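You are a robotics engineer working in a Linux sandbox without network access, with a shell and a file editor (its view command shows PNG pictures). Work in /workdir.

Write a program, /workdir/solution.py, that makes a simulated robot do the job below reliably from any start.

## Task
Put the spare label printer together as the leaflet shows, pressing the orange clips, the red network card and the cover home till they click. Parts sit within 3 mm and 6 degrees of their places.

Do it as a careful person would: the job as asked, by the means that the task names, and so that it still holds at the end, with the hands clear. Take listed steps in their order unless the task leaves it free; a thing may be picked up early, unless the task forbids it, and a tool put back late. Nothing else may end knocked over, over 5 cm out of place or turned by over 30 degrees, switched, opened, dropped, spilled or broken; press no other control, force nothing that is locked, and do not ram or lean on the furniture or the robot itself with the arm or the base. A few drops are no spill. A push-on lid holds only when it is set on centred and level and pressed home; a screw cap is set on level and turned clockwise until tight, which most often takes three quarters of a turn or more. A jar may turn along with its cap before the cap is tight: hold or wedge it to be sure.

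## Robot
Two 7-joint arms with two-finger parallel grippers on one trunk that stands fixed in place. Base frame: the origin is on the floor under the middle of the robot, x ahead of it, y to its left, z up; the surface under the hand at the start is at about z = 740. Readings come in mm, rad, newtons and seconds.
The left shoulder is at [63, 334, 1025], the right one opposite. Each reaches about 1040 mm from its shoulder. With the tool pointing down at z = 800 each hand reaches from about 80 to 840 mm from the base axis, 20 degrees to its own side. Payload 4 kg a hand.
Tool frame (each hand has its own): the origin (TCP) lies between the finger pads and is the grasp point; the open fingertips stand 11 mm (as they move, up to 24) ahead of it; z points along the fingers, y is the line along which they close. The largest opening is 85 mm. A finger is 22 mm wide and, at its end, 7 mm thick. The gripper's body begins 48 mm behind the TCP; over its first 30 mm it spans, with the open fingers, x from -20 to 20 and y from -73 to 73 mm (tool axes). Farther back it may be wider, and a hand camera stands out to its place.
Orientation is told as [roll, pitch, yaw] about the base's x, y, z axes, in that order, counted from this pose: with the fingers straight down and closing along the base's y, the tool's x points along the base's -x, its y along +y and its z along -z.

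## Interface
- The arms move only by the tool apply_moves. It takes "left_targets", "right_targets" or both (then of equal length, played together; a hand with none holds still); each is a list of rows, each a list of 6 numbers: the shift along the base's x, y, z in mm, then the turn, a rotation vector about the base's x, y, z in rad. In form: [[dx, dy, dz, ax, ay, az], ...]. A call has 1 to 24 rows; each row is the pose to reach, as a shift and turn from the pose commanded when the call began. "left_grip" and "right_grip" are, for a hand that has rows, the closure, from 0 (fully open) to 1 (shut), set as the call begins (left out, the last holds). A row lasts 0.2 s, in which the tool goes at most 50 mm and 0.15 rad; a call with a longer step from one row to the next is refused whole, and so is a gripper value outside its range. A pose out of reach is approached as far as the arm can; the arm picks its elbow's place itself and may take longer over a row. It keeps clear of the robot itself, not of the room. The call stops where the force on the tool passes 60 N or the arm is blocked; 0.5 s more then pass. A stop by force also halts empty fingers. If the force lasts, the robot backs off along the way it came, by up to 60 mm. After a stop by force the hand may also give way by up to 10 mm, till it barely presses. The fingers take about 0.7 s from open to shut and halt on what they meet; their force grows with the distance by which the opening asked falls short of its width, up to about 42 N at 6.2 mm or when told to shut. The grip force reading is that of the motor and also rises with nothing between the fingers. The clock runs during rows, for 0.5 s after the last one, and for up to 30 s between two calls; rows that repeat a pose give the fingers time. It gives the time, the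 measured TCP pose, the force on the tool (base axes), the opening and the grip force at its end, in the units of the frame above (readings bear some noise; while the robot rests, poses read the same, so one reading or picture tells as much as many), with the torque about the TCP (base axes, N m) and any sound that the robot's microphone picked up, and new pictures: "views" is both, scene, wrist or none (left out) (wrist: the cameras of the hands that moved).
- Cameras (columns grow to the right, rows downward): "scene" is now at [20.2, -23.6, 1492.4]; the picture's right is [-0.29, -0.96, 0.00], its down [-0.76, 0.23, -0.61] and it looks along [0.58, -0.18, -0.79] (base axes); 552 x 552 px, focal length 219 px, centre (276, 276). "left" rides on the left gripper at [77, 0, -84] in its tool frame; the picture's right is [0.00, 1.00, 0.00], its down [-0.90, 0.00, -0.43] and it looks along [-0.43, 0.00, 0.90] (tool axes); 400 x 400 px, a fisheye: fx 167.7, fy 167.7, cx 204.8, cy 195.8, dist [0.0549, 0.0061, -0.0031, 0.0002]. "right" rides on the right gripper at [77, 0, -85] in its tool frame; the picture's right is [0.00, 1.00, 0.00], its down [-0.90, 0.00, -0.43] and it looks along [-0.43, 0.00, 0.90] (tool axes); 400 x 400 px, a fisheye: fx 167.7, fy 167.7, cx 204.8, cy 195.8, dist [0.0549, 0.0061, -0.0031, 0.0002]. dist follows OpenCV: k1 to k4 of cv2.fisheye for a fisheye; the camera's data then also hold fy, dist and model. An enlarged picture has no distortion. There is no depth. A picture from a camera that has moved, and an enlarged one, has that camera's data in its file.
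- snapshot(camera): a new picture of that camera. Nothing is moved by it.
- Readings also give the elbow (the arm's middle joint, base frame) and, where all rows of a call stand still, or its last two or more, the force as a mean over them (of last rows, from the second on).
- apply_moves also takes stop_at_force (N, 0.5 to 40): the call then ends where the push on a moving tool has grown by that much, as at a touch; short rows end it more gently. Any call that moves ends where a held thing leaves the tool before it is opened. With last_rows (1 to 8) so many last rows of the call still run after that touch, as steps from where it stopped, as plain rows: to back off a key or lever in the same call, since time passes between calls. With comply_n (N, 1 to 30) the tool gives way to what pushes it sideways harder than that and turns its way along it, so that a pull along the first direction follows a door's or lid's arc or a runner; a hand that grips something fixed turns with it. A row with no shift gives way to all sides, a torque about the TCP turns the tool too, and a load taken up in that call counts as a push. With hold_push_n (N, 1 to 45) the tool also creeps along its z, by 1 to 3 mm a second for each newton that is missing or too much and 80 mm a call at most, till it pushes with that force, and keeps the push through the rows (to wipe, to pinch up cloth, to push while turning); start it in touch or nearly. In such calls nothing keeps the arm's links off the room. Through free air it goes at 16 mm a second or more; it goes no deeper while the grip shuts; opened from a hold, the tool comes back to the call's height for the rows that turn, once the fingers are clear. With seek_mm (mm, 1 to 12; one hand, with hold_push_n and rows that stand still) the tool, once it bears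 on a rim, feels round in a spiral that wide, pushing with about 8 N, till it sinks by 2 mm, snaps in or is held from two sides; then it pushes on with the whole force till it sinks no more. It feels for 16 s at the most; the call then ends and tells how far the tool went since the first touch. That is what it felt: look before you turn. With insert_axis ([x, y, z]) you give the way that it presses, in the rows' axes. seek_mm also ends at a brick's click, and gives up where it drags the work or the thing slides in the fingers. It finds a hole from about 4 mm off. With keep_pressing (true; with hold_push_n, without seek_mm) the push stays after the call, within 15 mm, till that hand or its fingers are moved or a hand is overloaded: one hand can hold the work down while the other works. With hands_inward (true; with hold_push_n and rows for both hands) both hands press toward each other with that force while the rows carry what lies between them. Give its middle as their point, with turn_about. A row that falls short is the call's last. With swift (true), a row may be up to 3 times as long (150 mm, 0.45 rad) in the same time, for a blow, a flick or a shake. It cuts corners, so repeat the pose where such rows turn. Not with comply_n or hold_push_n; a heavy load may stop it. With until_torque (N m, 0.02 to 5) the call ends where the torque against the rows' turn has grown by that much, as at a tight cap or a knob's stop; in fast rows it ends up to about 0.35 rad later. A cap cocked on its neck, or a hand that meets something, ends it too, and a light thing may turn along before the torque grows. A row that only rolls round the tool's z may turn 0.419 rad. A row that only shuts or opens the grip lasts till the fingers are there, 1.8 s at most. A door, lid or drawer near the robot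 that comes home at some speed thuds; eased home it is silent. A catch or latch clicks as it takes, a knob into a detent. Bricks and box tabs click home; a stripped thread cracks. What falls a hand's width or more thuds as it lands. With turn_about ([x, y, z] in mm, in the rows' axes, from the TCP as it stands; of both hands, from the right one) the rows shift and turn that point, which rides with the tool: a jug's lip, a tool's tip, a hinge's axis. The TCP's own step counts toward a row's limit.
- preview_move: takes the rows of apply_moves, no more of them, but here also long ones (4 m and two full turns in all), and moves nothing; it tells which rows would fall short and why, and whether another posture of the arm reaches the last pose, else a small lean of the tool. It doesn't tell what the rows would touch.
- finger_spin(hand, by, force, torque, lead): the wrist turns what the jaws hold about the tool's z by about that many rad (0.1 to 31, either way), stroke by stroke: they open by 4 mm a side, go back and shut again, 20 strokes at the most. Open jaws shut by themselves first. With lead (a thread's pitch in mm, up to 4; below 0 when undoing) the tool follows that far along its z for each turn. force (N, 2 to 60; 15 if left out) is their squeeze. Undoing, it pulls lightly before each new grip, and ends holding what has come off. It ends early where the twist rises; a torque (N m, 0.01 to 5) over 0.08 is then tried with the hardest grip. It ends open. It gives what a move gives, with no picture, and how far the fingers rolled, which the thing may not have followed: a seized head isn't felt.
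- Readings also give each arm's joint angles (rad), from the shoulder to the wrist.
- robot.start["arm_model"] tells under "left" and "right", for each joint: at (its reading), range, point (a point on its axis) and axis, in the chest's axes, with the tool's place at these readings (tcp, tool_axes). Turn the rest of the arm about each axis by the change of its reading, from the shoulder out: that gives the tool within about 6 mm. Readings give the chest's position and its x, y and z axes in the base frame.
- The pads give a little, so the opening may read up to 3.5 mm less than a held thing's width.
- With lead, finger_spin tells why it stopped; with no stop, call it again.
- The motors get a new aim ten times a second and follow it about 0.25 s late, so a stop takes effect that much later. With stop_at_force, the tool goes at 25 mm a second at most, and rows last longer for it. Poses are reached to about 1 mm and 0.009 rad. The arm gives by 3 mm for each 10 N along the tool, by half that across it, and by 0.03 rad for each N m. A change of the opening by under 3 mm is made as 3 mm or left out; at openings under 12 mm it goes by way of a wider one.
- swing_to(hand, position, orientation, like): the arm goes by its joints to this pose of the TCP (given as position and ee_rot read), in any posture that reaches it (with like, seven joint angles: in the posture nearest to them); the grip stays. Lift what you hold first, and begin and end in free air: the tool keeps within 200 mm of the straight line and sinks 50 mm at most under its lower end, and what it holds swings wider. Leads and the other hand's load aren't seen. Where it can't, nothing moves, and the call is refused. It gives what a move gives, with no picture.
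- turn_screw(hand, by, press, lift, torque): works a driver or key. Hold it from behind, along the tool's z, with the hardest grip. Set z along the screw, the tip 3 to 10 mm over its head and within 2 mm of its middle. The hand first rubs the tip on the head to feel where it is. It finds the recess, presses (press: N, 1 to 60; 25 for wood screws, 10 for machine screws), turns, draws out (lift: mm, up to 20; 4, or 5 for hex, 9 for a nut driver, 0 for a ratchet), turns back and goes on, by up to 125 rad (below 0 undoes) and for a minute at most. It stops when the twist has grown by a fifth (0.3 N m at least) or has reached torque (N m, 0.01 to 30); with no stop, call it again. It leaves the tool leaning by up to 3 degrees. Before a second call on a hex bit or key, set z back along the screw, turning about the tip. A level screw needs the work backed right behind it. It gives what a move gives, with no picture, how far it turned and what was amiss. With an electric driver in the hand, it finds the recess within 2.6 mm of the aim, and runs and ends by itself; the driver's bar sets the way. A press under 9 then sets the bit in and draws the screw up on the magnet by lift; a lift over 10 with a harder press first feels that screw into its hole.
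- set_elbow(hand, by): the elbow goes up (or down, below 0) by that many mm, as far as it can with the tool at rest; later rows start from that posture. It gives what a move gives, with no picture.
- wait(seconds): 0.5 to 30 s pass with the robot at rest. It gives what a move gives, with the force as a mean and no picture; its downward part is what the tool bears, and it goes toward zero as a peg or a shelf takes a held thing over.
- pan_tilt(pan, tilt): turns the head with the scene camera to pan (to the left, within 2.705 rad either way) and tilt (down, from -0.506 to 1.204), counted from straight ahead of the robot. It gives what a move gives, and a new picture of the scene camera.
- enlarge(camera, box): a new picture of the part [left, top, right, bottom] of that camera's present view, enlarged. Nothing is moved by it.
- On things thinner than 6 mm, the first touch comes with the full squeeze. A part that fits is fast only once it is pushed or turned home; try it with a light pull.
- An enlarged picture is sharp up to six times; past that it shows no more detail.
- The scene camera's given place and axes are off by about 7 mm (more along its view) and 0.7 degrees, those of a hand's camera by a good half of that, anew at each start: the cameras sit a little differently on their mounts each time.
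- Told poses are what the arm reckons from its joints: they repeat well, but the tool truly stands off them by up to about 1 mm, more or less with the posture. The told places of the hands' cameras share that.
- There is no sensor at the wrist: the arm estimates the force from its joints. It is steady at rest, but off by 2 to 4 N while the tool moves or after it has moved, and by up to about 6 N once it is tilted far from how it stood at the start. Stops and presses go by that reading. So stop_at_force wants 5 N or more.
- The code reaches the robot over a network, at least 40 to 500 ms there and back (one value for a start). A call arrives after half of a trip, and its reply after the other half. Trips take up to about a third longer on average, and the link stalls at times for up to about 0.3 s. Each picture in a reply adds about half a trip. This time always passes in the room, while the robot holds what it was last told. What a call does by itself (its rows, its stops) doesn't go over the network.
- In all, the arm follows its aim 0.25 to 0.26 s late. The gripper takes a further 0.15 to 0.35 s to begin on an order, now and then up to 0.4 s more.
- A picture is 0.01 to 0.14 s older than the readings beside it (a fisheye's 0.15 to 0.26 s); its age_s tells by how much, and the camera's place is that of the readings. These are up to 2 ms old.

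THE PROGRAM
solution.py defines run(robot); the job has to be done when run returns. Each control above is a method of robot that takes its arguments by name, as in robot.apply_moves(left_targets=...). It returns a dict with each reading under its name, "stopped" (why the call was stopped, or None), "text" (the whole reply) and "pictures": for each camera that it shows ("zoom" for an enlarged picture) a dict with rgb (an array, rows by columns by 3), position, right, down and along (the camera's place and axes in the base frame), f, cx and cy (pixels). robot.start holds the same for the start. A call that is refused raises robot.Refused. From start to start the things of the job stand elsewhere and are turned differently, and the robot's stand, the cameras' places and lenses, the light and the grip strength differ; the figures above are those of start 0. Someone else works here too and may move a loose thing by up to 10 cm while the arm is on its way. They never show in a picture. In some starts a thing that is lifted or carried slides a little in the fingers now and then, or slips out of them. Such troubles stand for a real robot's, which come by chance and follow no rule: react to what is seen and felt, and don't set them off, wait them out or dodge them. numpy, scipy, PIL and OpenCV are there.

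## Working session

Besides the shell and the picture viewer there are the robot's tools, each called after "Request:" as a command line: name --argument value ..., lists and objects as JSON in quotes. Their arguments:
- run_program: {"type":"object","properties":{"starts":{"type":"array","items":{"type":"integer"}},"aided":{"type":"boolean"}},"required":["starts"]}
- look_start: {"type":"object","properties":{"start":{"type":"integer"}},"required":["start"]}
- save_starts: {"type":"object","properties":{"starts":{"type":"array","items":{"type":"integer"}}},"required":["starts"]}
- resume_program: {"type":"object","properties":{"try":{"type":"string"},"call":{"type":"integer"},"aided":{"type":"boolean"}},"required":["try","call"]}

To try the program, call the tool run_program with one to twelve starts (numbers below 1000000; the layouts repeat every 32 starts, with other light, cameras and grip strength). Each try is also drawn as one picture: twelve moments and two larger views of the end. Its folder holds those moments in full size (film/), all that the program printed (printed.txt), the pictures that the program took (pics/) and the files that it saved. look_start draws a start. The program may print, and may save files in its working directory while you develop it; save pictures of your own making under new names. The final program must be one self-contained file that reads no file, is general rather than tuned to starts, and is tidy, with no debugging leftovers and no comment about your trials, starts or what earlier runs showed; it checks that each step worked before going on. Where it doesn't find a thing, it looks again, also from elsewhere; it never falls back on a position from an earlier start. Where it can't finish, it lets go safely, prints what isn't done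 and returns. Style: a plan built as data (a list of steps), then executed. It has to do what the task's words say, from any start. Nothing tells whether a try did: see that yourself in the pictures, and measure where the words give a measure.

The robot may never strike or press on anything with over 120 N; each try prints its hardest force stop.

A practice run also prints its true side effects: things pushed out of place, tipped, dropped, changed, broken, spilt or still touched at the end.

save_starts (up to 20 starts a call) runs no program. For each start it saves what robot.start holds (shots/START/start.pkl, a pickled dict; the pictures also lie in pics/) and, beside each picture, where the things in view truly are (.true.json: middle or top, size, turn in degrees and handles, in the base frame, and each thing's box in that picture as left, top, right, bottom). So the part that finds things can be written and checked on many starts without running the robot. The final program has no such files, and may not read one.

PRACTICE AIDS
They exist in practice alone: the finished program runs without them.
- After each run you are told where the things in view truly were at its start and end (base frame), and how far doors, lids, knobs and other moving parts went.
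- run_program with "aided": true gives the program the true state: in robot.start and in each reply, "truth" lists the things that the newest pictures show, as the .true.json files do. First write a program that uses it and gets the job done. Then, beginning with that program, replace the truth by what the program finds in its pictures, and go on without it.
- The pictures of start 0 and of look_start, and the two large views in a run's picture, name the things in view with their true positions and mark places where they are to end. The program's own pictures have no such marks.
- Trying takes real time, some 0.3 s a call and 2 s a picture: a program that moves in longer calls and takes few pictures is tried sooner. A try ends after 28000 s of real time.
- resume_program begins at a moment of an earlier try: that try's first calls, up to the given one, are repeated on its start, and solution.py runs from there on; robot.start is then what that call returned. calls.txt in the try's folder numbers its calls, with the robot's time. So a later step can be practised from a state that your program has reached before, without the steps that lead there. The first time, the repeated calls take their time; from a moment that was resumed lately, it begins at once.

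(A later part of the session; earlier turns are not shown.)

```bash
cd /workdir; ls runs/038_start20; ls runs/038_start20/pics | head -5; head -c 1500 runs/038_start20/calls.txt; for s in 16 17 18 19 20 21 22 23; do echo "== $s"; grep -io "snap\|click\|pop\|thud\|crack" runs/038_start$s/calls.txt | tr '\n' ' '; echo; done
```

```text
calls.txt
film
film.png
pics
printed.txt
solution.py
000_left.json
000_left.png
000_right.json
000_right.png
000_scene.json
1 8.0 s swing_to
2 16.1 s swing_to
3 18.1 s apply_moves
4 19.2 s wait
5 19.3 s enlarge
6 19.5 s enlarge
7 23.0 s apply_moves
8 24.1 s wait
9 24.2 s enlarge
10 24.3 s enlarge
11 27.8 s apply_moves
12 28.7 s set_elbow
13 29.8 s wait
14 29.9 s enlarge
15 30.1 s enlarge
16 33.5 s apply_moves
17 34.4 s set_elbow
18 35.5 s wait
19 35.6 s enlarge
20 35.8 s enlarge
21 38.8 s apply_moves
22 40.5 s set_elbow
23 41.6 s wait
24 41.7 s enlarge
25 41.8 s enlarge
26 44.7 s apply_moves
27 45.8 s wait
28 45.9 s enlarge
29 46.1 s enlarge
30 49.0 s apply_moves
31 50.0 s wait
32 50.2 s enlarge
33 50.3 s enlarge
34 53.2 s apply_moves
35 54.3 s wait
36 54.4 s enlarge
37 54.5 s enlarge
38 57.4 s apply_moves
39 58.5 s wait
40 58.6 s enlarge
41 58.8 s enlarge
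42 62.2 s apply_moves
43 63.3 s wait
44 63.4 s enlarge
45 63.6 s enlarge
46 66.5 s apply_moves
47 67.6 s wait
48 67.8 s enlarge
49 68.2 s enlarge
50 71.0 s apply_moves
51 72.2 s wait
52 72.2 s enlarge
53 72.4 s enlarge
54 75.1 s apply_moves
55 76.2 s wait
56 76.3 s enlarge
57 76.4 s enlarge
58 79.1 s apply_moves
59 80.2 s wait
60 80.3 s enlarge
61 80.5 s enlarge
62 102.2 s apply_moves
63 105.6 s apply_moves
64 106.9 s set_elbow
65 108.0 s wait
66 108.1 s enlarge
67 112.6 s apply_moves
68 113.7 s wait
69 113.8 s enlarge
70 118.5 s apply_moves
71 119.7 s set_elbow
72 120.8 s wait
73 120.9 s enlarge
74 125.4 s apply_moves
75 126.8 s set_elbow
76 128.0 s wait
77 128.1 s enlarge
78 154.9 s apply_moves
79 160.4 s apply_moves
80 165.4 s apply_moves
81 == 16

== 17

== 18

== 19

== 20

== 21

== 22

== 23
```

View /workdir/runs/038_start19/film.png

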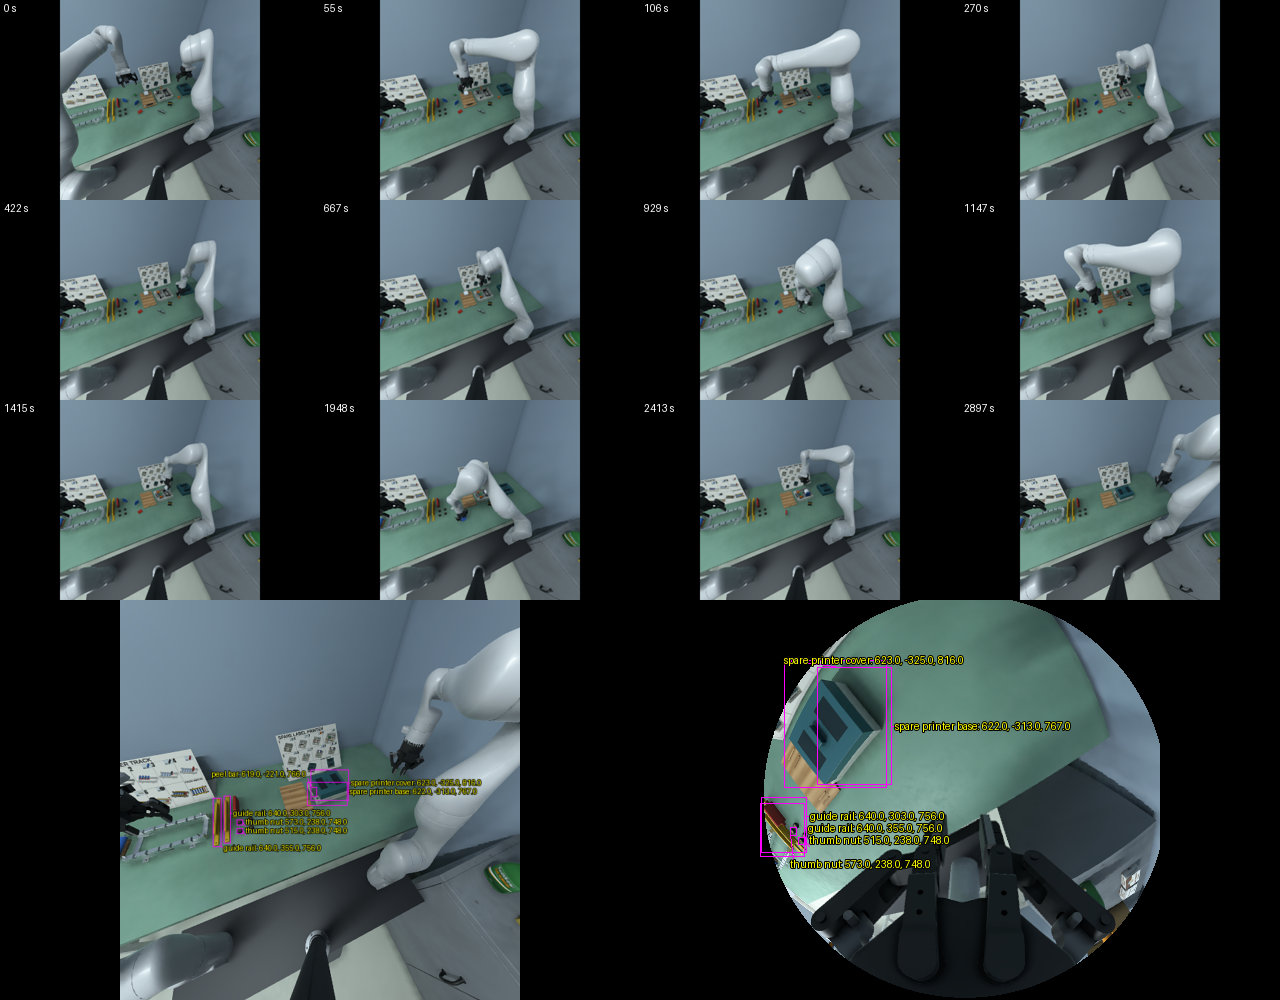

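```bash
cd /workdir; cat dev/note.py; cat dev/log2.sh; ls runs | tail -50; grep -h "pressed" runs/031_*/printed.txt | head -40
```

```text
import pickle as _pickle, time as _time, builtins as _builtins
_cases, _metas, _truths = [0], [], []
def note(what, thing, score, frame, axes=None):
    if thing is None: return print('     ', what)
    ref = thing.frame if axes is None or what.startswith('load') else axes
    R = (ref if axes is None else axes)[:3, :3]
    d = R.T @ (carry(frame, thing.shape.middle) - carry(ref, thing.shape.middle))
    if thing.kind.name == 'roll' or what in ('down',): d = carry(frame, thing.shape.middle) - carry(ref, thing.shape.middle)
    a = np.degrees(R.T @ rotvec(frame[:3, :3] @ ref[:3, :3].T))
    print(f"  {_cases[0]:3d} {what} {thing.kind.name} {score:.2f} d {np.round(d, 1).tolist()} a {np.round(a, 1).tolist()}")


_enlarge0 = Arm.enlarge
def _enlarge(self, frame_box):
    view = _enlarge0(self, frame_box)
    view.serial = len(_metas)
    _metas.append(dict(serial=view.serial, told=view.told, f=view.focal, centre=view.centre, tool=view.tool, opening=self.opening, side=self.side, truth=_truths[-1]))
    return view
Arm.enlarge = _enlarge


def _recorded(name):
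    plain = getattr(Bench, name)
    def method(self, *args):
        state = lambda: [(t.kind.name, t.frame.copy(), t.seated and t.seated.label) for t in self.things]
        index = lambda t: self.things.index(t)
        pack = lambda a: ('thing', index(a)) if isinstance(a, Thing) else ('views', [v.serial for v in a]) if isinstance(a, list) else ('plain', a)
        load = self.arm.load and (index(self.arm.load.thing), self.arm.load.place, self.arm.load.width)
        _cases[0] += 1
        first = len(_metas)
        case = dict(n=_cases[0], fn=name, args=[pack(a) for a in args], before=state(), load=load, mount=self.arm.mount, round=[v.serial for v in self.round_views], error=None)
        try:
            return plain(self, *args)
        except Trouble as e:
            case['error'] = str(e)
            raise
        finally:
            case.update(after=state(), views=_metas[first:], bench=self.arm.bench, mount_after=self.arm.mount)
            if name == 'survey':
                case.update(clutter=self.clutter.astype(np.float32), area=self.area)
                print(f'  {_cases[0]:3d} survey:', [(t.kind.name, np.round(t.middle).astype(int).tolist(), np.round(t.frame[2, :3], 2).tolist()) for t in self.things if t.kind.name in args[:1] and not t.seated], len(self.things), len(self.clutter))
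            with open('cases.pkl', 'ab') as f: _pickle.dump(case, f)
    setattr(Bench, name, method)
for _name in ('survey', 'sight', 'sight_base', 'sight_load', 'inspect'): _recorded(_name)


class _Spy:
    def __init__(self, robot): self._robot = robot; self.real = 0.0
    def __getattr__(self, name):
        value = getattr(self._robot, name)
        if name in ('start', 'Refused') or not callable(value): return value
        def call(**k):
            t0 = _time.time(); reply = value(**k); self.real += _time.time() - t0
            if name == 'enlarge': _truths.append(reply.get('truth'))
            elif reply.get('heard') or (reply.get('stopped') and 'stop_at_force' not in k): print('      !', name, reply.get('t'), reply.get('heard'), reply.get('stopped'))
            return reply
        return call


_run0 = run
def run(robot):
    lines, show, spy = [], _builtins.print, _Spy(robot)
    t0 = _time.time()
    with open('log.txt', 'w') as log:
        def tee(*a):
            text = ' '.join(map(str, a))
            log.write(text + '\n'); log.flush()
            if not text.startswith('  ') and ' direct ' not in text and ' via ' not in text and 'on purpose' not in text: lines.append(text[:130])
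            if len(lines) > MAX_TROUBLES: lines.append('(cut)'); raise SystemExit
        _builtins.print = tee
        try:
            _run0(spy)
        except SystemExit:
            pass
        finally:
            _builtins.print = show
            print('\n'.join(lines[-8:]), f'[{_time.time() - t0:.0f} s real, {spy.real:.0f} in calls]')
MAX_TROUBLES = 7
#!/bin/bash
# the course of a run, without the single looks
cut -c1-${2:-170} /workdir/runs/$1/log.txt | awk '
/ round base | base base | calibrate /{ next }
/ load /{ if ($7>0.45) next }
/ sight /{ if ($4>0.5) next }
/ check /{ if ($5>0.5) next }
/ audit /{ if ($5>0.45) next }
/  find /{ if (t && $4>0.12) f=f" "$3":"$4; next }
/ survey:/{ t=1; sub(/survey:/,"survey" f); f="" }
/on purpose| down |apply_moves.*snap None/{ next }
{ sub(/ 0.00 d /," d "); gsub(/ +/," "); gsub(/, /,","); gsub(/-0\.0,/,"0,"); gsub(/0\.0,/,"0,"); print }'
030_start35
030_start36
030_start42
030_start43
030_start44
030_start45
030_start46
030_start47
030_start69
030_start70
030_start71
030_start72
031_start35
031_start36
031_start42
031_start45
031_start46
031_start69
031_start70
031_start71
032_start37
032_start39
032_start64
032_start65
032_start66
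032_start67
033_start2
034_start1
035_start66
035_start67
035_start68
035_start73
035_start74
035_start75
036_start67
037_start76
037_start77
037_start78
037_start79
037_start96
037_start97
037_start98
038_start16
038_start17
038_start18
038_start19
038_start20
038_start21
038_start22
038_start23
```

```bash
cd /workdir; cat src/f_cell.py
```

```text
# ---------------------------------------------------------------------------
# The bench: what stands where, as seen by the right hand's camera
# ---------------------------------------------------------------------------
# Poses about the shoulder (see Arm.polar), and the parts of the picture that are enlarged at each
SURVEY = np.array([(bearing, 315, 1035, 0, 0, 0) for bearing in (-45, -10, 25, 60)]
                  + [(bearing, 495, 1035, 0, 0, 0) for bearing in (51, 28, 5, -18, -41)]
                  + [(bearing, 595, 1020, 0, -0.42, 0) for bearing in (-32, -8, 14, 29, 44)])
# Added to these poses in turn, so that a repeated survey looks from elsewhere
OTHER_SIDES = np.array([(0, 0, 0, 0, 0, 0), (-6, -15, 10, 0, 0, 15), (2, 0, 20, 0, 0, -18)])
TILES = ((80, 75, 220, 215), (190, 75, 330, 215))
PARKED = {"left": (10, 380, 1050, 0, 0, 0), "right": (-35, 380, 1050, 0, 0, 0)}
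# How a held part may have moved: across, between the pads and downward, then its turns about these
STAYING = (0.5, 0.5, 0.02, 0.1, 0.5, 0.5)
SINKING = (0.02, 0.5, 5, 0.1, 0.5, 0.5)
SLIDING = (5, 0.5, 5, 0.3, 8, 0.5)

# place: the part's pose in the printer; sink: how far it goes in between close walls;
# catch: for a part that clicks home, how far above its place it bears before it is pressed
Step = namedtuple("Step", "label kind place sink catch", defaults=(0,))
# place: the part's pose in the tool's frame
Load = namedtuple("Load", "thing place width")


class Bench:
    def __init__(self, arm, counts):
        self.arm, self.counts = arm, counts
        self.things, self.clutter, self.area = [], np.zeros((0, 3)), None
        self.base, self.calibrated, self.doubts, self.misses = None, False, Counter(), []
        # by kind, where the things that are now missing were seen last
        self.last_seen = {name: [] for name in KINDS}
        # the latest pictures round the base, and the latest in which nothing lay astray in it
        self.round_views, self.tidy_views = [], []

    def require(self, score, least, complaint):
        """Complain of a poor fit; where the same doubt keeps coming up, a somewhat poorer one will do."""
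        if score < least * (1 - 0.1 * min(self.doubts[complaint], 3)):
            self.doubts[complaint] += 1
            raise Trouble(complaint)

    def cloud(self, without=None):
        return np.vstack([self.clutter, cloud_of([t for t in self.things if t is not without])])

    def screens(self, thing):
        return screens_of([t for t in neighbours(self.things, thing.middle, thing.shape.radius + 70) if t is not thing])

    def loose(self, name):
        return [t for t in self.things if t.kind.name == name and not t.seated]

    def astray(self):
        """The loose parts that lie in or on the printer."""
        return [t for t in self.things if t.kind.grips and not t.seated and np.all(
            np.abs(carry(inv(self.base.frame) @ t.frame, t.shape.skin)[:, :2]) < BASE.high[:2] - 5, axis=1).any()]

    def missing(self, kind):
        return self.counts.get(kind.name, 1) - sum(thing.kind is kind for thing in self.things)

    def move_base(self, frame):
        change, self.base.frame = frame @ inv(self.base.frame), frame
        for thing in self.things:
            if thing.seated:
                thing.frame = change @ thing.frame

    def travel(self, arm, target):
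        held = arm.load and arm.load.thing
        for _ in range(2):
            stopped = arm.follow(route(arm, target, self.cloud(held), held and (held.shape, arm.load.place)))
            if stopped:
                break
            if gap(arm.tool, target)[0] < 6:
                return arm.raise_elbow()
        raise Trouble(f"the {arm.side} hand did not get there ({stopped})")

    # -- looking over everything -------------------------------------------------
    def survey(self, doubted, aside):
        """Look over the whole bench; parts of the doubted kind are searched for afresh, in every attitude."""
        arm, views = self.arm, []
        for numbers in SURVEY + aside:
            self.travel(arm, arm.from_polar(numbers))
            views += [arm.enlarge(tile) for tile in TILES]
        arm.bench = bench_colour(views)
        for view in views:
            view.bench = arm.bench
        self.area = bench_extent(views)
        self.find_base(views)
        base_in_sight = self.calibrate(views)
        fresh = [changes(view, before) for view, before in zip(self.round_views, self.tidy_views)]
        self.tidy_views = self.tidy_views or self.round_views
        views += self.round_views
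        for thing in [t for t in self.things if not t.seated and t is not self.base]:
            if thing.kind.name == doubted or not self.confirm(thing, views):
                self.things.remove(thing)
                self.last_seen[thing.kind.name].append(thing.frame)
        for kind in KINDS.values():
            self.find(kind, views, fresh, kind.name == doubted)
        if base_in_sight and not self.astray() and not any(self.missing(KINDS[name]) for name in self.counts):
            for thing in [t for t in self.things if t.seated and not t.seated.catch]:
                self.audit(thing, views, fresh)
        self.clutter = np.vstack([clutter_in(views, self.things, self.area), side_wall(self.area)])

    def audit(self, thing, views, fresh):
        """Count a part that lay loose in the printer as seated no longer, if it is seen somewhere else."""
        close, screens = self.round_views, self.screens(thing)
        _, seen, whole = coverage(close, thing.shape, thing.frame, screens)
        if seen < 0.4 * whole:
            return
        score, _ = judge(close, thing.shape, thing.frame, (0.5,) * 6, FINE, screens, 0.2, 0.4)
        other, frame = judge(close, thing.shape, thing.frame, (3, 3, 5, 5, 5, 3), COARSE, screens, 0.2, 0.4)
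        note("audit %.2f" % other, thing, score, frame)
        distance, angle = misfit(thing.kind, frame, thing.frame)
        if other > max(1.25 * score, 0.33) and (distance > 2.5 or angle > 5):
            thing.frame, thing.seated = frame, None
        elif score < 0.33:
            self.things.remove(thing)
            self.find(thing.kind, views, fresh, True, least=0.35)
            self.things += [thing] * self.missing(thing.kind)

    def confirm(self, thing, views):
        """Tells whether a thing is still about where it was, and fixes its pose if so."""
        (score, frame), = recall(thing.kind, views, [t for t in self.things if t is not thing], [thing.frame])
        if score > 0.35 and thing is not self.base:
            thing.frame = frame
        return score > 0.35

    def find_base(self, views):
        if self.calibrated and self.confirm(self.base, views):
            return
        leaflet = [Thing(KINDS["leaflet"], f) for _, f in search(KINDS["leaflet"], views, [], self.area, [Z])[:1]]
        score, frame = (search(KINDS["base"], views, leaflet, self.area, [Z]) or [(0, None)])[0]
        note("find base 9 %.2f" % score, None, 0, None)
        if not self.calibrated:
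            self.require(score, POSSIBLE, "the printer's base is not in view")
            self.base = Thing(KINDS["base"], frame)
            self.things = [self.base, *leaflet]
        elif score > LIKELY:
            self.move_base(frame)

    def look_round(self, thing):
        """Pictures of a thing from four sides."""
        arm, cloud, views = self.arm, self.cloud(), []
        numbers = arm.polar(pose(thing.middle + 153 * UP, HAND_DOWN))
        for spin in (-135, -45, 45, 135):
            sides = [np.r_[numbers[:5] - [0, inward, 0, 0, 0], spin] for inward in (0, 40, 80, 120)]
            tools = [within_reach(arm, arm.from_polar(side) @ pose(-25 * X)) for side in sides]
            self.travel(arm, max(tools, key=lambda tool: clearance(hand_shape(round(arm.opening)), tool, cloud, 15)))
            views.append(arm.close_up(carry(thing.frame, thing.shape.corners), 4 if thing is self.base else 10))
        return views

    def calibrate(self, others):
        """Fix the base's pose and how the camera sits on the hand; gives False if the base is too much hidden."""
        seeing = [v for v in others if v.shows(v.project(carry(self.base.frame, BASE.skin[::20]))).mean() > 0.6]
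        self.round_views = self.look_round(self.base)
        frame, mount, support = fit_mount(self.round_views + seeing, BASE, self.base.frame, self.arm.mount,
                                          (6, 4, 3, 2, 1.5, 1, 0.7, 0.5, 0.4), self.screens(self.base))
        note("calibrate", self.base, support, frame)
        if not self.calibrated:
            self.require(support, 0.4, "the printer's base does not fit its pictures")
        in_sight = support > 0.4 or not self.calibrated
        if in_sight:
            self.arm.mount, self.calibrated = mount, True
            self.move_base(frame)
        for view in others + self.round_views:
            view.mount = self.arm.mount
        return in_sight

    def find(self, kind, views, fresh, doubted, least=LIKELY):
        """Add what is missing of a kind: where it was seen last, as it is set out, on any side, or lying anyhow."""
        wanted, enough, found, examined = self.missing(kind), SURE if doubted else 0.3, [], []
        as_set_out = functools.partial(search, kind, views, self.things, self.area, kind.rests[:1], wanted)
        ways = [as_set_out]
        if kind.grips:
            storeys = [[height] for height in range(6, 100, 6)]
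            ways = [lambda: recall(kind, views, self.things, self.last_seen[kind.name]), as_set_out,
                    lambda: search(kind, views, self.things, self.area, kind.rests, wanted),
                    lambda: search_tumbled(kind, views, fresh, self.things,
                                           seeds(kind, fresh, [], self.area, storeys)[:3]),
                    lambda: search_tumbled(kind, views, views, self.things,
                                           seeds(kind, views, self.things, self.area, storeys)[:6])]

        def lacking():
            return sum(score > enough for score, _ in found) < wanted

        for way in ways:
            for score, frame in distinct(kind, way())[:wanted + 1] if lacking() else []:
                note("find %s %d %.2f %s" % (kind.name, ways.index(way), score, carry(frame, kind.shape.middle).round()), None, 0, None)
                if lacking() and score > POSSIBLE and lies_within(self.area, carry(frame, kind.shape.middle)):
                    if kind.grips and (doubted or score < SURE or way is not as_set_out):
                        score, frame = self.examine(kind, score, frame, examined)
                    found = distinct(kind, found + [(score, frame)])
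        self.things += [Thing(kind, frame) for score, frame in found[:wanted] if score > least]
        if not lacking():
            self.last_seen[kind.name] = []

    def examine(self, kind, score, frame, examined):
        """Settle a find's score and pose from four sides; examined holds the places looked at, with their views."""
        thing = Thing(kind, frame)
        views = next((views for place, views in examined if np.linalg.norm(place - thing.middle) < 15), None)
        try:
            views = views or self.look_round(thing)
        except Trouble:
            return score, frame
        examined.append((thing.middle, views))
        score, frame = reconsider(kind, views, frame, self.things)
        note("examine", thing, score, frame)
        return score, frame

    # -- close looks -------------------------------------------------------------
    def sight(self, thing, views):
        """Fix a resting thing's pose from where the hand is now, and from the views taken on its way here.

        A poor fit is let pass where the thing was missed before and a survey has found it there again.
        """
        kind, level = thing.kind, support_level(thing.middle, self.things)
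        views.append(self.arm.close_up(carry(thing.frame, thing.shape.corners), 12))
        look = functools.partial(judge, views, thing.shape, screens=self.screens(thing), least=0.3, leeway=0.5)
        score, frame = best_of(look(thing.frame, lying(level), widths) for widths in (FINE, COARSE))
        if score < 0.62:
            freedom = (4, 4, 4 if len(views) > 1 else 0.01, 5, 5, 5)
            free = best_of(look(start, freedom, COARSE) for start in (frame, thing.frame))
            flat = look(laid_flat(kind, free[1], level), lying(level), COARSE)
            possible = lowest(thing.shape, free[1]) > BENCH - 2
            score, frame = best_of([(score, frame), (flat[0] / 1.1, flat[1]),
                                    (possible * free[0] / 1.25, squared(kind, free[1]))])
        note("sight", thing, score, frame)
        if score > 0.38:
            thing.frame = frame
        elif not any(same is kind and max(misfit(kind, thing.frame, missed)) < 6 for same, missed in self.misses):
            self.misses.append((kind, thing.frame))
            raise Trouble(f"the {kind.name} is not where it was")

    def sight_base(self, near):
        """Fix the base's pose by its edges round a point."""
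        view = self.arm.close_up(near + lattice(60, count=2), 0)
        frame, support = fit([view], BASE, self.base.frame, (1.5, 1.5, 0.3, 0.05, 0.05, 0.3), MEDIUM,
                             self.screens(self.base), pivot=near)
        note("base", self.base, support, frame)
        self.require(support, 0.4, "the printer is not where it was")
        self.move_base(frame)

    def sight_load(self, needed):
        """Fix how the held thing lies in the fingers; a poor fit is a mishap only if the pose is needed."""
        arm = self.arm
        thing, place, _ = arm.load
        view = arm.close_up(carry(arm.tool @ place, thing.shape.corners), 12)
        tool = view.tool
        thing.frame = tool @ place
        closing = tool[:3, 1]
        down = unit(closing * closing[2] - UP + 0.01 * tool[:3, 2])
        axes = np.c_[np.cross(closing, down), closing, down]
        look = functools.partial(judge, [view], thing.shape, screens=self.screens(thing), least=0.1, leeway=0.5,
                                 axes=axes, pivot=carry(tool, [0, 0, fingertip(arm.opening) - 6]))
        score, frame = best_of(look(thing.frame, STAYING, w) for w in (FINE, MEDIUM))
        sunk = best_of(look(thing.frame, SINKING, w) for w in (FINE, MEDIUM, COARSE))
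        if sunk[0] > 1.15 * score or (sunk[0] > 0.92 * score and (sunk[1] - thing.frame)[:3, 3] @ down > 1.6):
            score, frame = sunk
        slid = best_of(look(f, SLIDING, w) for f in (thing.frame, frame) for w in (FINE, COARSE))
        if max(score, slid[0]) < 0.45:
            turned = [nudged(thing.frame, tool[:3, 3], np.r_[0, 0, 0, 0, a, 0], axes) for a in range(-60, 61, 10)]
            shifts = lattice(15, axes[:, 0], down, 9)
            far = best_of(look(best_shift([view], thing.shape, f, shifts)[1], SLIDING, COARSE) for f in turned)
            slid = best_of([slid, (far[0] / 1.15, far[1])])
        if slid[0] > 1.35 * score:
            score, frame = slid
        note("load %.2f %.2f" % (sunk[0], slid[0]), thing, score, frame, tool)
        if needed:
            self.require(score, 0.35, f"the {thing.kind.name} is not seen in the fingers")
        if needed or score > 0.35:
            thing.frame, arm.load = frame, arm.load._replace(place=inv(tool) @ frame)

    def inspect(self, thing, place):
        """Look at a part in the printer from four sides; tells whether it sits in its place."""
        self.round_views = views = self.look_round(self.base)
        frame, support = fit(views, BASE, self.base.frame, (3, 3, 0.3, 0.05, 0.05, 2), (3.0, *MEDIUM),
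                             self.screens(self.base))
        note("round", self.base, support, frame)
        self.require(support, 0.4, "the printer is not where it was")
        self.move_base(frame)
        thing.frame = home = self.base.frame @ place
        look = functools.partial(judge, views, thing.shape, screens=self.screens(thing), least=0.2, leeway=0.4)
        (score, frame), *turned = (look(start, (1,) * 6, FINE) for start in look_alikes(thing.kind, home))
        other = best_of(look(home, (3, 3, 5, 5, 5, 3), widths) for widths in (FINE, COARSE))
        note("check %.2f" % other[0], thing, score, frame, home)
        score, frame = best_of([(score, frame), (other[0] / 1.25 * (score < 0.5), other[1]),
                                *((merit / 1.15, wrong) for merit, wrong in turned)])
        if score < 0.33:
            raise Trouble(f"the {thing.kind.name} is not seen in its place")
        distance, angle = misfit(thing.kind, frame, home)
        if distance > 2.5 or angle > 5:
            thing.frame = frame
            return False
        self.tidy_views = views
        return True
```

```bash
cd /workdir; cat src/d_arm.py
```

```text
# ---------------------------------------------------------------------------
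# One arm with its gripper and camera
# ---------------------------------------------------------------------------
FULL_OPENING = 85.0
ROW_MM, ROW_RAD = 45.0, 0.14
# How far (rad) an arm may swing out to its own side, where the furniture stands, and in toward the robot's neck
MOST_OUTWARD, MOST_INWARD = 1.05, 1.45


class Trouble(Exception):
    """A step went wrong; the message says what was seen or felt."""


class Arm:
    def __init__(self, robot, side):
        self.robot, self.side = robot, side
        self.reading = robot.start
        self.sounds, self.moved = "", False
        self.mount = np.eye(4)
        self.wide_picture = robot.start["pictures"][side]
        self.bench, self.load = None, None
        self.camera_on_tool = inv(self.tool) @ View(self.wide_picture).told
        model = robot.start["arm_model"][side]
        points = np.array(model["point"] + [model["tcp"]]) + robot.start["chest position"]
        self.shoulder = np.r_[points[0, :2], points[1, 2]]
        self.lengths = np.linalg.norm(np.diff(points[[1, 3, 5, 7]], axis=0), axis=1)
        self.limits = np.array(model["range"])
        self.signs, turned = np.zeros(7), np.eye(3)
        for joint, (axis, angle) in enumerate(zip(np.array(model["axis"]), model["at"])):
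            self.signs[joint] = np.sign((turned.T @ axis)[1 if joint % 2 else 2])
            turned = rot(axis * angle) @ turned
        self.tool_at_zero = turned.T @ self.tool[:3, :3]

    # -- readings ----------------------------------------------------------
    @property
    def tool(self):
        turn = Rotation.from_euler("xyz", self.reading[self.side + "_ee_rot"]).as_matrix()
        return pose(self.reading[self.side + "_position"], turn @ HAND_DOWN)

    @property
    def opening(self):
        return self.reading[self.side + "_opening"]

    def call(self, control, **arguments):
        self.reading, self.moved = getattr(self.robot, control)(**arguments), control != "wait"
        self.sounds += str(self.reading.get("heard", ""))
        if "left the tool" in (self.reading["stopped"] or "") and self.load:
            raise Trouble(f"the {self.load.thing.kind.name} slipped out of the fingers")
        return self.reading["stopped"]

    # -- reach ---------------------------------------------------------------
    def posture(self, tools):
        """Joint angles, elbow up, for an array of tool poses; NaN where the wrist is too far."""
        upper, fore, hand = self.lengths
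        wrist = tools[:, :3, 3] - hand * tools[:, :3, 2] - self.shoulder
        span = np.linalg.norm(wrist, axis=1)
        with np.errstate(invalid="ignore"):
            elbow = np.arccos((span ** 2 - upper ** 2 - fore ** 2) / (2 * upper * fore))
        swing = np.arctan2(wrist[:, 1], wrist[:, 0])
        lean = np.arccos(wrist[:, 2] / span) - np.arctan2(fore * np.sin(elbow), upper + fore * np.cos(elbow))
        forearm = Rotation.from_euler("ZY", np.c_[swing, np.nan_to_num(lean + elbow)]).as_matrix()
        rest = forearm.transpose(0, 2, 1) @ tools[:, :3, :3] @ self.tool_at_zero.T
        return self.signs * np.c_[swing, lean, 0 * swing, elbow, np.arctan2(rest[:, 1, 2], rest[:, 0, 2]),
                                  np.arccos(np.clip(rest[:, 2, 2], -1, 1)), np.arctan2(rest[:, 2, 1], -rest[:, 2, 0])]

    def ease(self, tools):
        """How far (rad) the joints stay inside their comfortable range; negative out of reach."""
        joints = self.posture(np.reshape(tools, (-1, 4, 4)))
        room = np.minimum(joints - self.limits[:, 0], self.limits[:, 1] - joints) - [0, 0.2, 0, 0.15, 1.2, 0.1, 0.25]
        room[:, 0] = np.minimum(joints[:, 0] + MOST_OUTWARD, MOST_INWARD - joints[:, 0])
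        room[:, 5] = np.minimum(room[:, 5], np.abs(joints[:, 5]) - 0.15)
        return np.nan_to_num(room.min(1), nan=-1.0)

    def polar(self, tool):
        """A pose as bearing, radius and height about the shoulder, the hand's lean, and its spin."""
        offset = tool[:3, 3] - self.shoulder
        bearing = heading(offset)
        local = rot_z(-bearing) @ tool[:3, :3]
        axis = np.cross(-UP, local[:, 2])
        lean = unit(axis) * np.arctan2(np.linalg.norm(axis), -local[2, 2])
        spin = heading(rot(-lean) @ local[:, 0])
        joint = np.degrees(self.posture(tool[None])[0, 6] * self.signs[6])
        if abs(spin + joint) > 180:
            spin -= 360 * np.sign(spin + joint)
        return np.r_[bearing, np.hypot(*offset[:2]), tool[2, 3], lean[:2], spin]

    def from_polar(self, numbers):
        bearing, radius, height, lean_x, lean_y, spin = numbers
        turn = rot_z(bearing) @ rot([lean_x, lean_y, 0]) @ rot_z(spin + 180) @ HAND_DOWN
        return pose(rot_z(bearing) @ [radius, 0, height] + self.shoulder * [1, 1, 0], turn)

    def arc(self, start, end):
        """Poses from start to end round the shoulder, the wrist turning the way that its stops allow."""
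        a, b = self.polar(start), self.polar(end)
        length = np.abs(b - a) @ [0.2, 0.02, 0.02, 7, 7, 0.13]
        return [self.from_polar(a + (b - a) * share) for share in np.linspace(0, 1, int(length) + 3)[1:]]

    # -- moves -----------------------------------------------------------------
    def follow(self, path, step=ROW_MM, turn=ROW_RAD, rest=1, **options):
        """Move the tool through the poses; gives the reason if it was stopped."""
        poses = [self.tool]
        for target in path:
            start = poses[-1]
            distance, angle = gap(start, target)
            count = max(1, int(np.ceil(max(distance / step, np.radians(angle) / turn))))
            poses += [between(start, target, (i + 1) / count) for i in range(count)]
        poses += [poses[-1]] * rest
        for first in range(0, len(poses) - 1, 24):
            origin = poses[first]
            rows = [np.r_[p[:3, 3] - origin[:3, 3], rotvec(p[:3, :3] @ origin[:3, :3].T)].tolist()
                    for p in poses[first + 1:first + 25]]
            stopped = self.call("apply_moves", **{self.side + "_targets": rows}, **options)
            if stopped:
                return stopped
        return None

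    def swing(self, tool):
        angles = Rotation.from_matrix(tool[:3, :3] @ HAND_DOWN).as_euler("xyz")
        return self.call("swing_to", hand=self.side, position=tool[:3, 3].tolist(), orientation=angles.tolist(),
                         like=self.posture(tool[None])[0].tolist())

    def raise_elbow(self):
        if abs(self.reading[self.side + "_joint angles"][2]) > 0.3:
            self.call("set_elbow", hand=self.side, by=300)

    def set_fingers(self, opening):
        closure = float(np.clip(1 - opening / FULL_OPENING, 0, 1))
        return self.call("apply_moves", **{self.side + "_targets": [[0.0] * 6], self.side + "_grip": closure})

    def press(self, force, **options):
        """Push straight down with this force."""
        return self.call("apply_moves", **{self.side + "_targets": [[0.0] * 6] * 12},
                         hold_push_n=force, insert_axis=[0, 0, -1], **options)

    # -- camera ----------------------------------------------------------------
    def enlarge(self, frame_box):
        """An enlarged picture, taken at rest; the camera's place is reckoned from the tool's."""
        if self.moved:
            self.call("wait", seconds=0.5)
        reply = self.robot.enlarge(camera=self.side, box=list(map(float, frame_box)))
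        self.sounds += str(reply.get("heard", ""))
        view = View(reply["pictures"]["zoom"], self.mount)
        view.told[:3, 3] = carry(self.tool, self.camera_on_tool[:3, 3])
        view.tool, view.bench = self.tool, self.bench
        view.screens = [(hand_shape(round(self.opening), False), self.tool)]
        return view

    def pixels_of(self, points, tool=None):
        """Where points fall in the camera's wide picture, with the tool here or at the given pose."""
        camera = (self.tool if tool is None else tool) @ self.camera_on_tool @ self.mount
        return View(self.wide_picture).pixels(carry(inv(camera), points))

    def close_up(self, points, margin=6):
        """An enlarged picture that holds the points."""
        pixels = self.pixels_of(points)
        low = np.clip(pixels.min(0) - margin, 35, 310)
        high = np.clip(pixels.max(0) + margin, low + 30, 350)
        return self.enlarge([*low, *high])
```

```bash
cd /workdir; grep -h "pressed" runs/03[1-7]_*/log.txt | grep card | cut -c1-110 | head -40; python3 - <<'E'
import pickle,glob
from collections import Counter
for f in sorted(glob.glob('runs/03[0-7]_*/cases.pkl')):
    last=None
    with open(f,'rb') as h:
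        while True:
            try: c=pickle.load(h)
            except EOFError: break
            if c['fn']=='inspect' and any(l=='network card' for _,_,l in c['after']):
                for v in c['views']:
                    for t in v['truth'] or []:
                        if 'network' in t.get('name',''): last=t
    if last: print(f.split('/')[1], last.get('middle'), last.get('size'))
E
```

```text
   76 pressed snap card 0.00 d [-0.8, 0.4, -1.3] a [0.0, 0.2, 0.2]
   80 pressed snap card 0.00 d [-0.0, 0.2, 0.2] a [-0.0, -0.0, 0.0]
   98 pressed snap card 0.00 d [0.5, -0.1, -0.9] a [0.1, 0.3, -0.1]
   84 pressed snap card 0.00 d [-0.2, -0.4, 0.2] a [0.2, -0.3, -0.0]
   80 pressed snap card 0.00 d [-0.3, -0.3, 0.3] a [-0.1, 0.6, -0.0]
   80 pressed snap card 0.00 d [-0.0, -0.2, -0.3] a [0.0, -0.1, -0.1]
   90 pressed snap card 0.00 d [-1.9, -0.2, -2.2] a [0.1, 0.9, 0.2]
   92 pressed snap card 0.00 d [-0.5, -0.3, -1.5] a [0.0, -0.1, 0.0]
  118 pressed snap card 0.00 d [0.6, -0.3, -1.2] a [0.0, -0.1, -0.1]
  120 pressed snap card 0.00 d [-0.4, 0.0, -0.4] a [-0.1, -0.0, -0.2]
   98 pressed snap card 0.00 d [-0.3, -0.3, -1.3] a [-0.1, -0.2, 0.2]
  115 pressed snap card 0.00 d [0.5, -0.4, -1.3] a [-0.0, -0.6, -0.2]
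  108 pressed snap card 0.00 d [0.3, -0.4, -1.3] a [0.1, -0.4, 0.4]
  102 pressed snap card 0.00 d [0.3, -0.1, -1.5] a [0.1, 0.2, -0.2]
  117 pressed snap card 0.00 d [-0.1, -0.4, -0.9] a [-0.1, 0.3, 0.0]
  113 pressed snap card 0.00 d [-0.1, -0.2, -0.9] a [0.1, -0.1, 0.1]
  106 pressed snap card 0.00 d [0.5, 0.2, -1.9] a [0.3, -0.2, -0.0]
  132 pressed thudsnap card 0.00 d [0.6, -0.1, -1.0] a [0.0, -0.1, 0.0]
  145 pressed snap card 0.00 d [0.0, -0.2, -1.4] a [0.4, -0.1, 0.2]
  138 pressed snap card 0.00 d [0.9, -0.5, -1.4] a [0.0, -0.3, 0.2]
030_start43 None [12.0, 36.0, 52.0]
030_start44 None [12.0, 36.0, 52.0]
030_start47 None [12.0, 36.0, 52.0]
030_start72 None [12.0, 36.0, 52.0]
031_start35 None [12.0, 36.0, 52.0]
031_start36 None [12.0, 36.0, 52.0]
031_start42 None [12.0, 36.0, 52.0]
031_start45 None [12.0, 36.0, 52.0]
031_start46 None [12.0, 36.0, 52.0]
031_start69 None [12.0, 36.0, 52.0]
031_start70 None [12.0, 36.0, 52.0]
031_start71 None [12.0, 36.0, 52.0]
032_start37 None [12.0, 36.0, 52.0]
032_start39 None [12.0, 36.0, 52.0]
032_start64 None [12.0, 36.0, 52.0]
032_start65 None [12.0, 36.0, 52.0]
035_start67 None [12.0, 36.0, 52.0]
035_start73 None [12.0, 36.0, 52.0]
035_start74 None [12.0, 36.0, 52.0]
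035_start75 None [12.0, 36.0, 52.0]
037_start76 None [12.0, 36.0, 52.0]
037_start79 None [12.0, 36.0, 52.0]
037_start96 None [12.0, 36.0, 52.0]
037_start97 None [12.0, 36.0, 52.0]
037_start98 None [12.0, 36.0, 52.0]
```

```bash
cd /workdir; python3 - <<'E'
import pickle,glob
from collections import Counter
for f in sorted(glob.glob('runs/03[0-7]_*/cases.pkl')):
    last={}
    with open(f,'rb') as h:
        while True:
            try: c=pickle.load(h)
            except EOFError: break
            if c['fn']=='inspect' and any(l=='network card' for _,_,l in c['after']):
                for v in c['views']:
                    for t in v['truth'] or []:
                        if 'network' in t.get('name',''): last=t
    if last: print(f.split('/')[1], {k:v for k,v in last.items() if k not in('box','name','size')})
E
grep -n "" runs/038_start20/calls.txt | tail -150 | awk '{printf "%s ", $0; if (NR%6==0) print ""}' | sed 's/[0-9]*://g'
```

```text
030_start43 {'centre': [651.0, -258.0, 778.0], 'yaw': 90.0, 'tilt': 0, 'foot_top_z': [752.0, 804.0]}
030_start44 {'centre': [453.0, -306.0, 778.0], 'yaw': -1.0, 'tilt': 0, 'foot_top_z': [752.0, 804.0]}
030_start47 {'centre': [728.0, -250.0, 778.0], 'yaw': 81.0, 'tilt': 0, 'foot_top_z': [752.0, 804.0]}
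030_start72 {'centre': [600.0, -263.0, 778.0], 'yaw': -2.0, 'tilt': 1, 'foot_top_z': [752.0, 804.0]}
031_start35 {'centre': [691.0, -316.0, 778.0], 'yaw': -91.0, 'tilt': 0, 'foot_top_z': [752.0, 804.0]}
031_start36 {'centre': [734.0, -248.0, 778.0], 'yaw': 97.0, 'tilt': 1, 'foot_top_z': [752.0, 804.0]}
031_start42 {'centre': [637.0, -281.0, 778.0], 'yaw': -94.0, 'tilt': 0, 'foot_top_z': [752.0, 804.0]}
031_start45 {'centre': [685.0, -411.0, 778.0], 'yaw': 105.0, 'tilt': 0, 'foot_top_z': [752.0, 804.0]}
031_start46 {'centre': [565.0, -445.0, 778.0], 'yaw': 101.0, 'tilt': 0, 'foot_top_z': [752.0, 804.0]}
031_start69 {'centre': [683.0, -262.0, 778.0], 'yaw': 93.0, 'tilt': 1, 'foot_top_z': [752.0, 804.0]}
031_start70 {'centre': [681.0, -370.0, 778.0], 'yaw': -161.0, 'tilt': 1, 'foot_top_z': [752.0, 804.0]}
031_start71 {'centre': [676.0, -292.0, 778.0], 'yaw': 91.0, 'tilt': 0, 'foot_top_z': [752.0, 804.0]}
032_start37 {'centre': [683.0, -261.0, 778.0], 'yaw': 94.0, 'tilt': 1, 'foot_top_z': [752.0, 804.0]}
032_start39 {'centre': [676.0, -292.0, 778.0], 'yaw': 91.0, 'tilt': 0, 'foot_top_z': [752.0, 804.0]}
032_start64 {'centre': [665.0, -239.0, 778.0], 'yaw': 91.0, 'tilt': 1, 'foot_top_z': [752.0, 804.0]}
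032_start65 {'centre': [715.0, -262.0, 778.0], 'yaw': 76.0, 'tilt': 0, 'foot_top_z': [752.0, 804.0]}
035_start67 {'centre': [691.0, -316.0, 778.0], 'yaw': -92.0, 'tilt': 0, 'foot_top_z': [752.0, 804.0]}
035_start73 {'centre': [631.0, -237.0, 778.0], 'yaw': 89.0, 'tilt': 0, 'foot_top_z': [752.0, 804.0]}
035_start74 {'centre': [637.0, -281.0, 778.0], 'yaw': -94.0, 'tilt': 0, 'foot_top_z': [752.0, 804.0]}
035_start75 {'centre': [651.0, -258.0, 778.0], 'yaw': 90.0, 'tilt': 0, 'foot_top_z': [752.0, 804.0]}
037_start76 {'centre': [453.0, -306.0, 778.0], 'yaw': 179.0, 'tilt': 0, 'foot_top_z': [752.0, 804.0]}
037_start79 {'centre': [728.0, -250.0, 778.0], 'yaw': -99.0, 'tilt': 0, 'foot_top_z': [752.0, 804.0]}
037_start96 {'centre': [665.0, -238.0, 778.0], 'yaw': -89.0, 'tilt': 0, 'foot_top_z': [752.0, 804.0]}
037_start97 {'centre': [718.0, -262.0, 778.0], 'yaw': 77.0, 'tilt': 0, 'foot_top_z': [752.0, 804.0]}
037_start98 {'centre': [652.0, -227.0, 778.0], 'yaw': 89.0, 'tilt': 0, 'foot_top_z': [752.0, 804.0]}
789 1388.9 s apply_moves 790 1390.9 s apply_moves 791 1392.3 s apply_moves 792 1395.5 s apply_moves 793 1396.4 s set_elbow 794 1397.5 s wait 
795 1397.6 s enlarge 796 1402.1 s apply_moves 797 1403.2 s wait 798 1403.3 s enlarge 799 1408.0 s apply_moves 800 1409.2 s set_elbow 
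801 1410.4 s wait 802 1410.5 s enlarge 803 1414.9 s apply_moves 804 1416.5 s set_elbow 805 1417.6 s wait 806 1417.7 s enlarge 
807 1425.2 s apply_moves 808 1426.6 s apply_moves 809 1427.6 s apply_moves 810 1428.7 s wait 811 1428.8 s enlarge 812 1431.6 s apply_moves 
813 1432.7 s wait 814 1432.8 s enlarge 815 1434.4 s apply_moves 816 1436.0 s apply_moves 817 1437.4 s apply_moves 818 1440.0 s apply_moves 
819 1442.0 s apply_moves 820 1443.6 s apply_moves 821 1444.8 s apply_moves 822 1445.9 s wait 823 1446.0 s enlarge 824 1451.8 s apply_moves 
825 1454.6 s apply_moves 826 1456.3 s set_elbow 827 1457.4 s wait 828 1457.5 s enlarge 829 1458.0 s enlarge 830 1459.5 s apply_moves 
831 1461.0 s apply_moves 832 1462.3 s apply_moves 833 1465.2 s apply_moves 834 1466.3 s wait 835 1466.4 s enlarge 836 1466.9 s enlarge 
837 1468.4 s apply_moves 838 1469.8 s apply_moves 839 1471.2 s apply_moves 840 1476.5 s apply_moves 841 1477.8 s apply_moves 842 1479.8 s apply_moves 
843 1481.2 s apply_moves 844 1484.8 s apply_moves 845 1485.9 s set_elbow 846 1487.0 s wait 847 1487.1 s enlarge 848 1491.6 s apply_moves 
849 1492.7 s wait 850 1492.9 s enlarge 851 1497.5 s apply_moves 852 1498.9 s set_elbow 853 1500.0 s wait 854 1500.1 s enlarge 
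855 1504.6 s apply_moves 856 1505.7 s set_elbow 857 1506.8 s wait 858 1506.9 s enlarge 859 1510.2 s apply_moves 860 1515.8 s apply_moves 
861 1520.0 s apply_moves 862 1521.6 s set_elbow 863 1522.6 s apply_moves 864 1523.7 s wait 865 1523.8 s enlarge 866 1526.8 s apply_moves 
867 1527.8 s wait 868 1528.0 s enlarge 869 1529.6 s apply_moves 870 1531.0 s apply_moves 871 1532.4 s apply_moves 872 1535.0 s apply_moves 
873 1536.4 s apply_moves 874 1538.0 s apply_moves 875 1539.2 s apply_moves 876 1540.3 s wait 877 1540.4 s enlarge 878 1546.2 s apply_moves 
879 1549.0 s apply_moves 880 1550.8 s set_elbow 881 1551.9 s wait 882 1552.0 s enlarge 883 1552.5 s enlarge 884 1555.1 s apply_moves 
885 1556.2 s wait 886 1556.3 s enlarge 887 1558.1 s apply_moves 888 1559.5 s apply_moves 889 1560.9 s apply_moves 890 1563.2 s apply_moves 
891 1564.3 s wait 892 1564.4 s enlarge 893 1566.2 s apply_moves 894 1567.6 s apply_moves 895 1569.0 s apply_moves 896 1571.3 s apply_moves 
897 1573.7 s apply_moves 898 1576.1 s apply_moves 899 1577.2 s wait 900 1577.3 s enlarge 901 1577.9 s enlarge 902 1580.4 s apply_moves 
903 1581.5 s wait 904 1581.6 s enlarge 905 1583.4 s apply_moves 906 1584.8 s apply_moves 907 1586.2 s apply_moves 908 1588.4 s apply_moves 
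909 1589.5 s wait 910 1589.6 s enlarge 911 1591.5 s apply_moves 912 1592.9 s apply_moves 913 1594.3 s apply_moves 914 1597.3 s apply_moves 
915 1600.3 s apply_moves 916 1602.4 s apply_moves 917 1604.2 s apply_moves 918 1605.6 s apply_moves 919 1611.0 s apply_moves 920 1613.8 s apply_moves 
921 1615.5 s set_elbow 922 1616.6 s wait 923 1616.7 s enlarge 924 1621.2 s apply_moves 925 1622.3 s wait 926 1622.4 s enlarge 
927 1627.0 s apply_moves 928 1628.4 s set_elbow 929 1629.5 s wait 930 1629.6 s enlarge 931 1634.1 s apply_moves 932 1635.2 s set_elbow 
933 1636.3 s wait 934 1636.4 s enlarge 935 1638.9 s wait 936 1640.5 s wait 937 1645.9 s apply_moves 938 1649.1 s apply_moves 
```

```bash
cd /workdir; sed -n 745,794p runs/038_start20/calls.txt | awk '{printf "%s | ", $0; if (NR%5==0) print ""}'; ls runs/038_start20/pics | tail -70 | grep png | tr '\n' ' '; cat runs/038_start20/printed.txt
```

```text
745 1313.1 s apply_moves | 746 1314.2 s wait | 747 1314.3 s enlarge | 748 1319.0 s apply_moves | 749 1320.1 s wait | 
750 1320.2 s enlarge | 751 1324.7 s apply_moves | 752 1326.2 s set_elbow | 753 1327.3 s wait | 754 1327.4 s enlarge | 
755 1334.3 s apply_moves | 756 1336.0 s apply_moves | 757 1337.0 s apply_moves | 758 1338.1 s wait | 759 1338.2 s enlarge | 
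760 1340.9 s apply_moves | 761 1342.0 s wait | 762 1342.1 s enlarge | 763 1343.7 s apply_moves | 764 1345.1 s apply_moves | 
765 1346.5 s apply_moves | 766 1349.1 s apply_moves | 767 1350.8 s apply_moves | 768 1352.4 s apply_moves | 769 1353.6 s apply_moves | 
770 1354.7 s wait | 771 1354.8 s enlarge | 772 1360.5 s apply_moves | 773 1365.1 s apply_moves | 774 1367.3 s set_elbow | 
775 1368.5 s wait | 776 1368.6 s enlarge | 777 1369.0 s enlarge | 778 1370.5 s apply_moves | 779 1371.9 s apply_moves | 
780 1373.3 s apply_moves | 781 1376.3 s apply_moves | 782 1377.4 s wait | 783 1377.5 s enlarge | 784 1378.0 s enlarge | 
785 1379.6 s apply_moves | 786 1381.0 s apply_moves | 787 1382.4 s apply_moves | 788 1386.8 s apply_moves | 789 1388.9 s apply_moves | 
790 1390.9 s apply_moves | 791 1392.3 s apply_moves | 792 1395.5 s apply_moves | 793 1396.4 s set_elbow | 794 1397.5 s wait | 
828_zoom.png 833_zoom.png 834_zoom.png 840_zoom.png 841_zoom.png 852_zoom.png 855_zoom.png 860_zoom.png 864_zoom.png 869_zoom.png 872_zoom.png 881_zoom.png 886_zoom.png 887_zoom.png 893_zoom.png 894_zoom.png 906_zoom.png 909_zoom.png 913_zoom.png 917_zoom.png 924_zoom.png 927_zoom.png 936_zoom.png 941_zoom.png 942_zoom.png 945_zoom.png 952_zoom.png 960_zoom.png 961_zoom.png 964_zoom.png 970_zoom.png 983_zoom.png 986_zoom.png 990_zoom.png 994_zoom.png left guide: the guide is no longer in the fingers
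network card: the card slipped out of the fingers
The printer is put together.
```

```bash
cd /workdir; cp solution.py /tmp/final_038.py; cat > solution.py <<'E'
def run(robot):
    def show(tag, r):
        print(tag, r.get('t'), r.get('heard'), r.get('stopped'), r.get('right_position'), r.get('right_wrist_force'), r.get('right_opening'))
        print('   ', [t for t in r.get('truth') or [] if 'network' in t['name']])
    show('start', robot.start)
    print(robot.start['text'][:600])
    show('snap', robot.snapshot(camera='right'))
    for f in (12, 30):
        show('press %d' % f, robot.apply_moves(right_targets=[[0.0]*6]*12, hold_push_n=f, insert_axis=[0,0,-1], views='wrist'))
E
```

```text
(no output)
```

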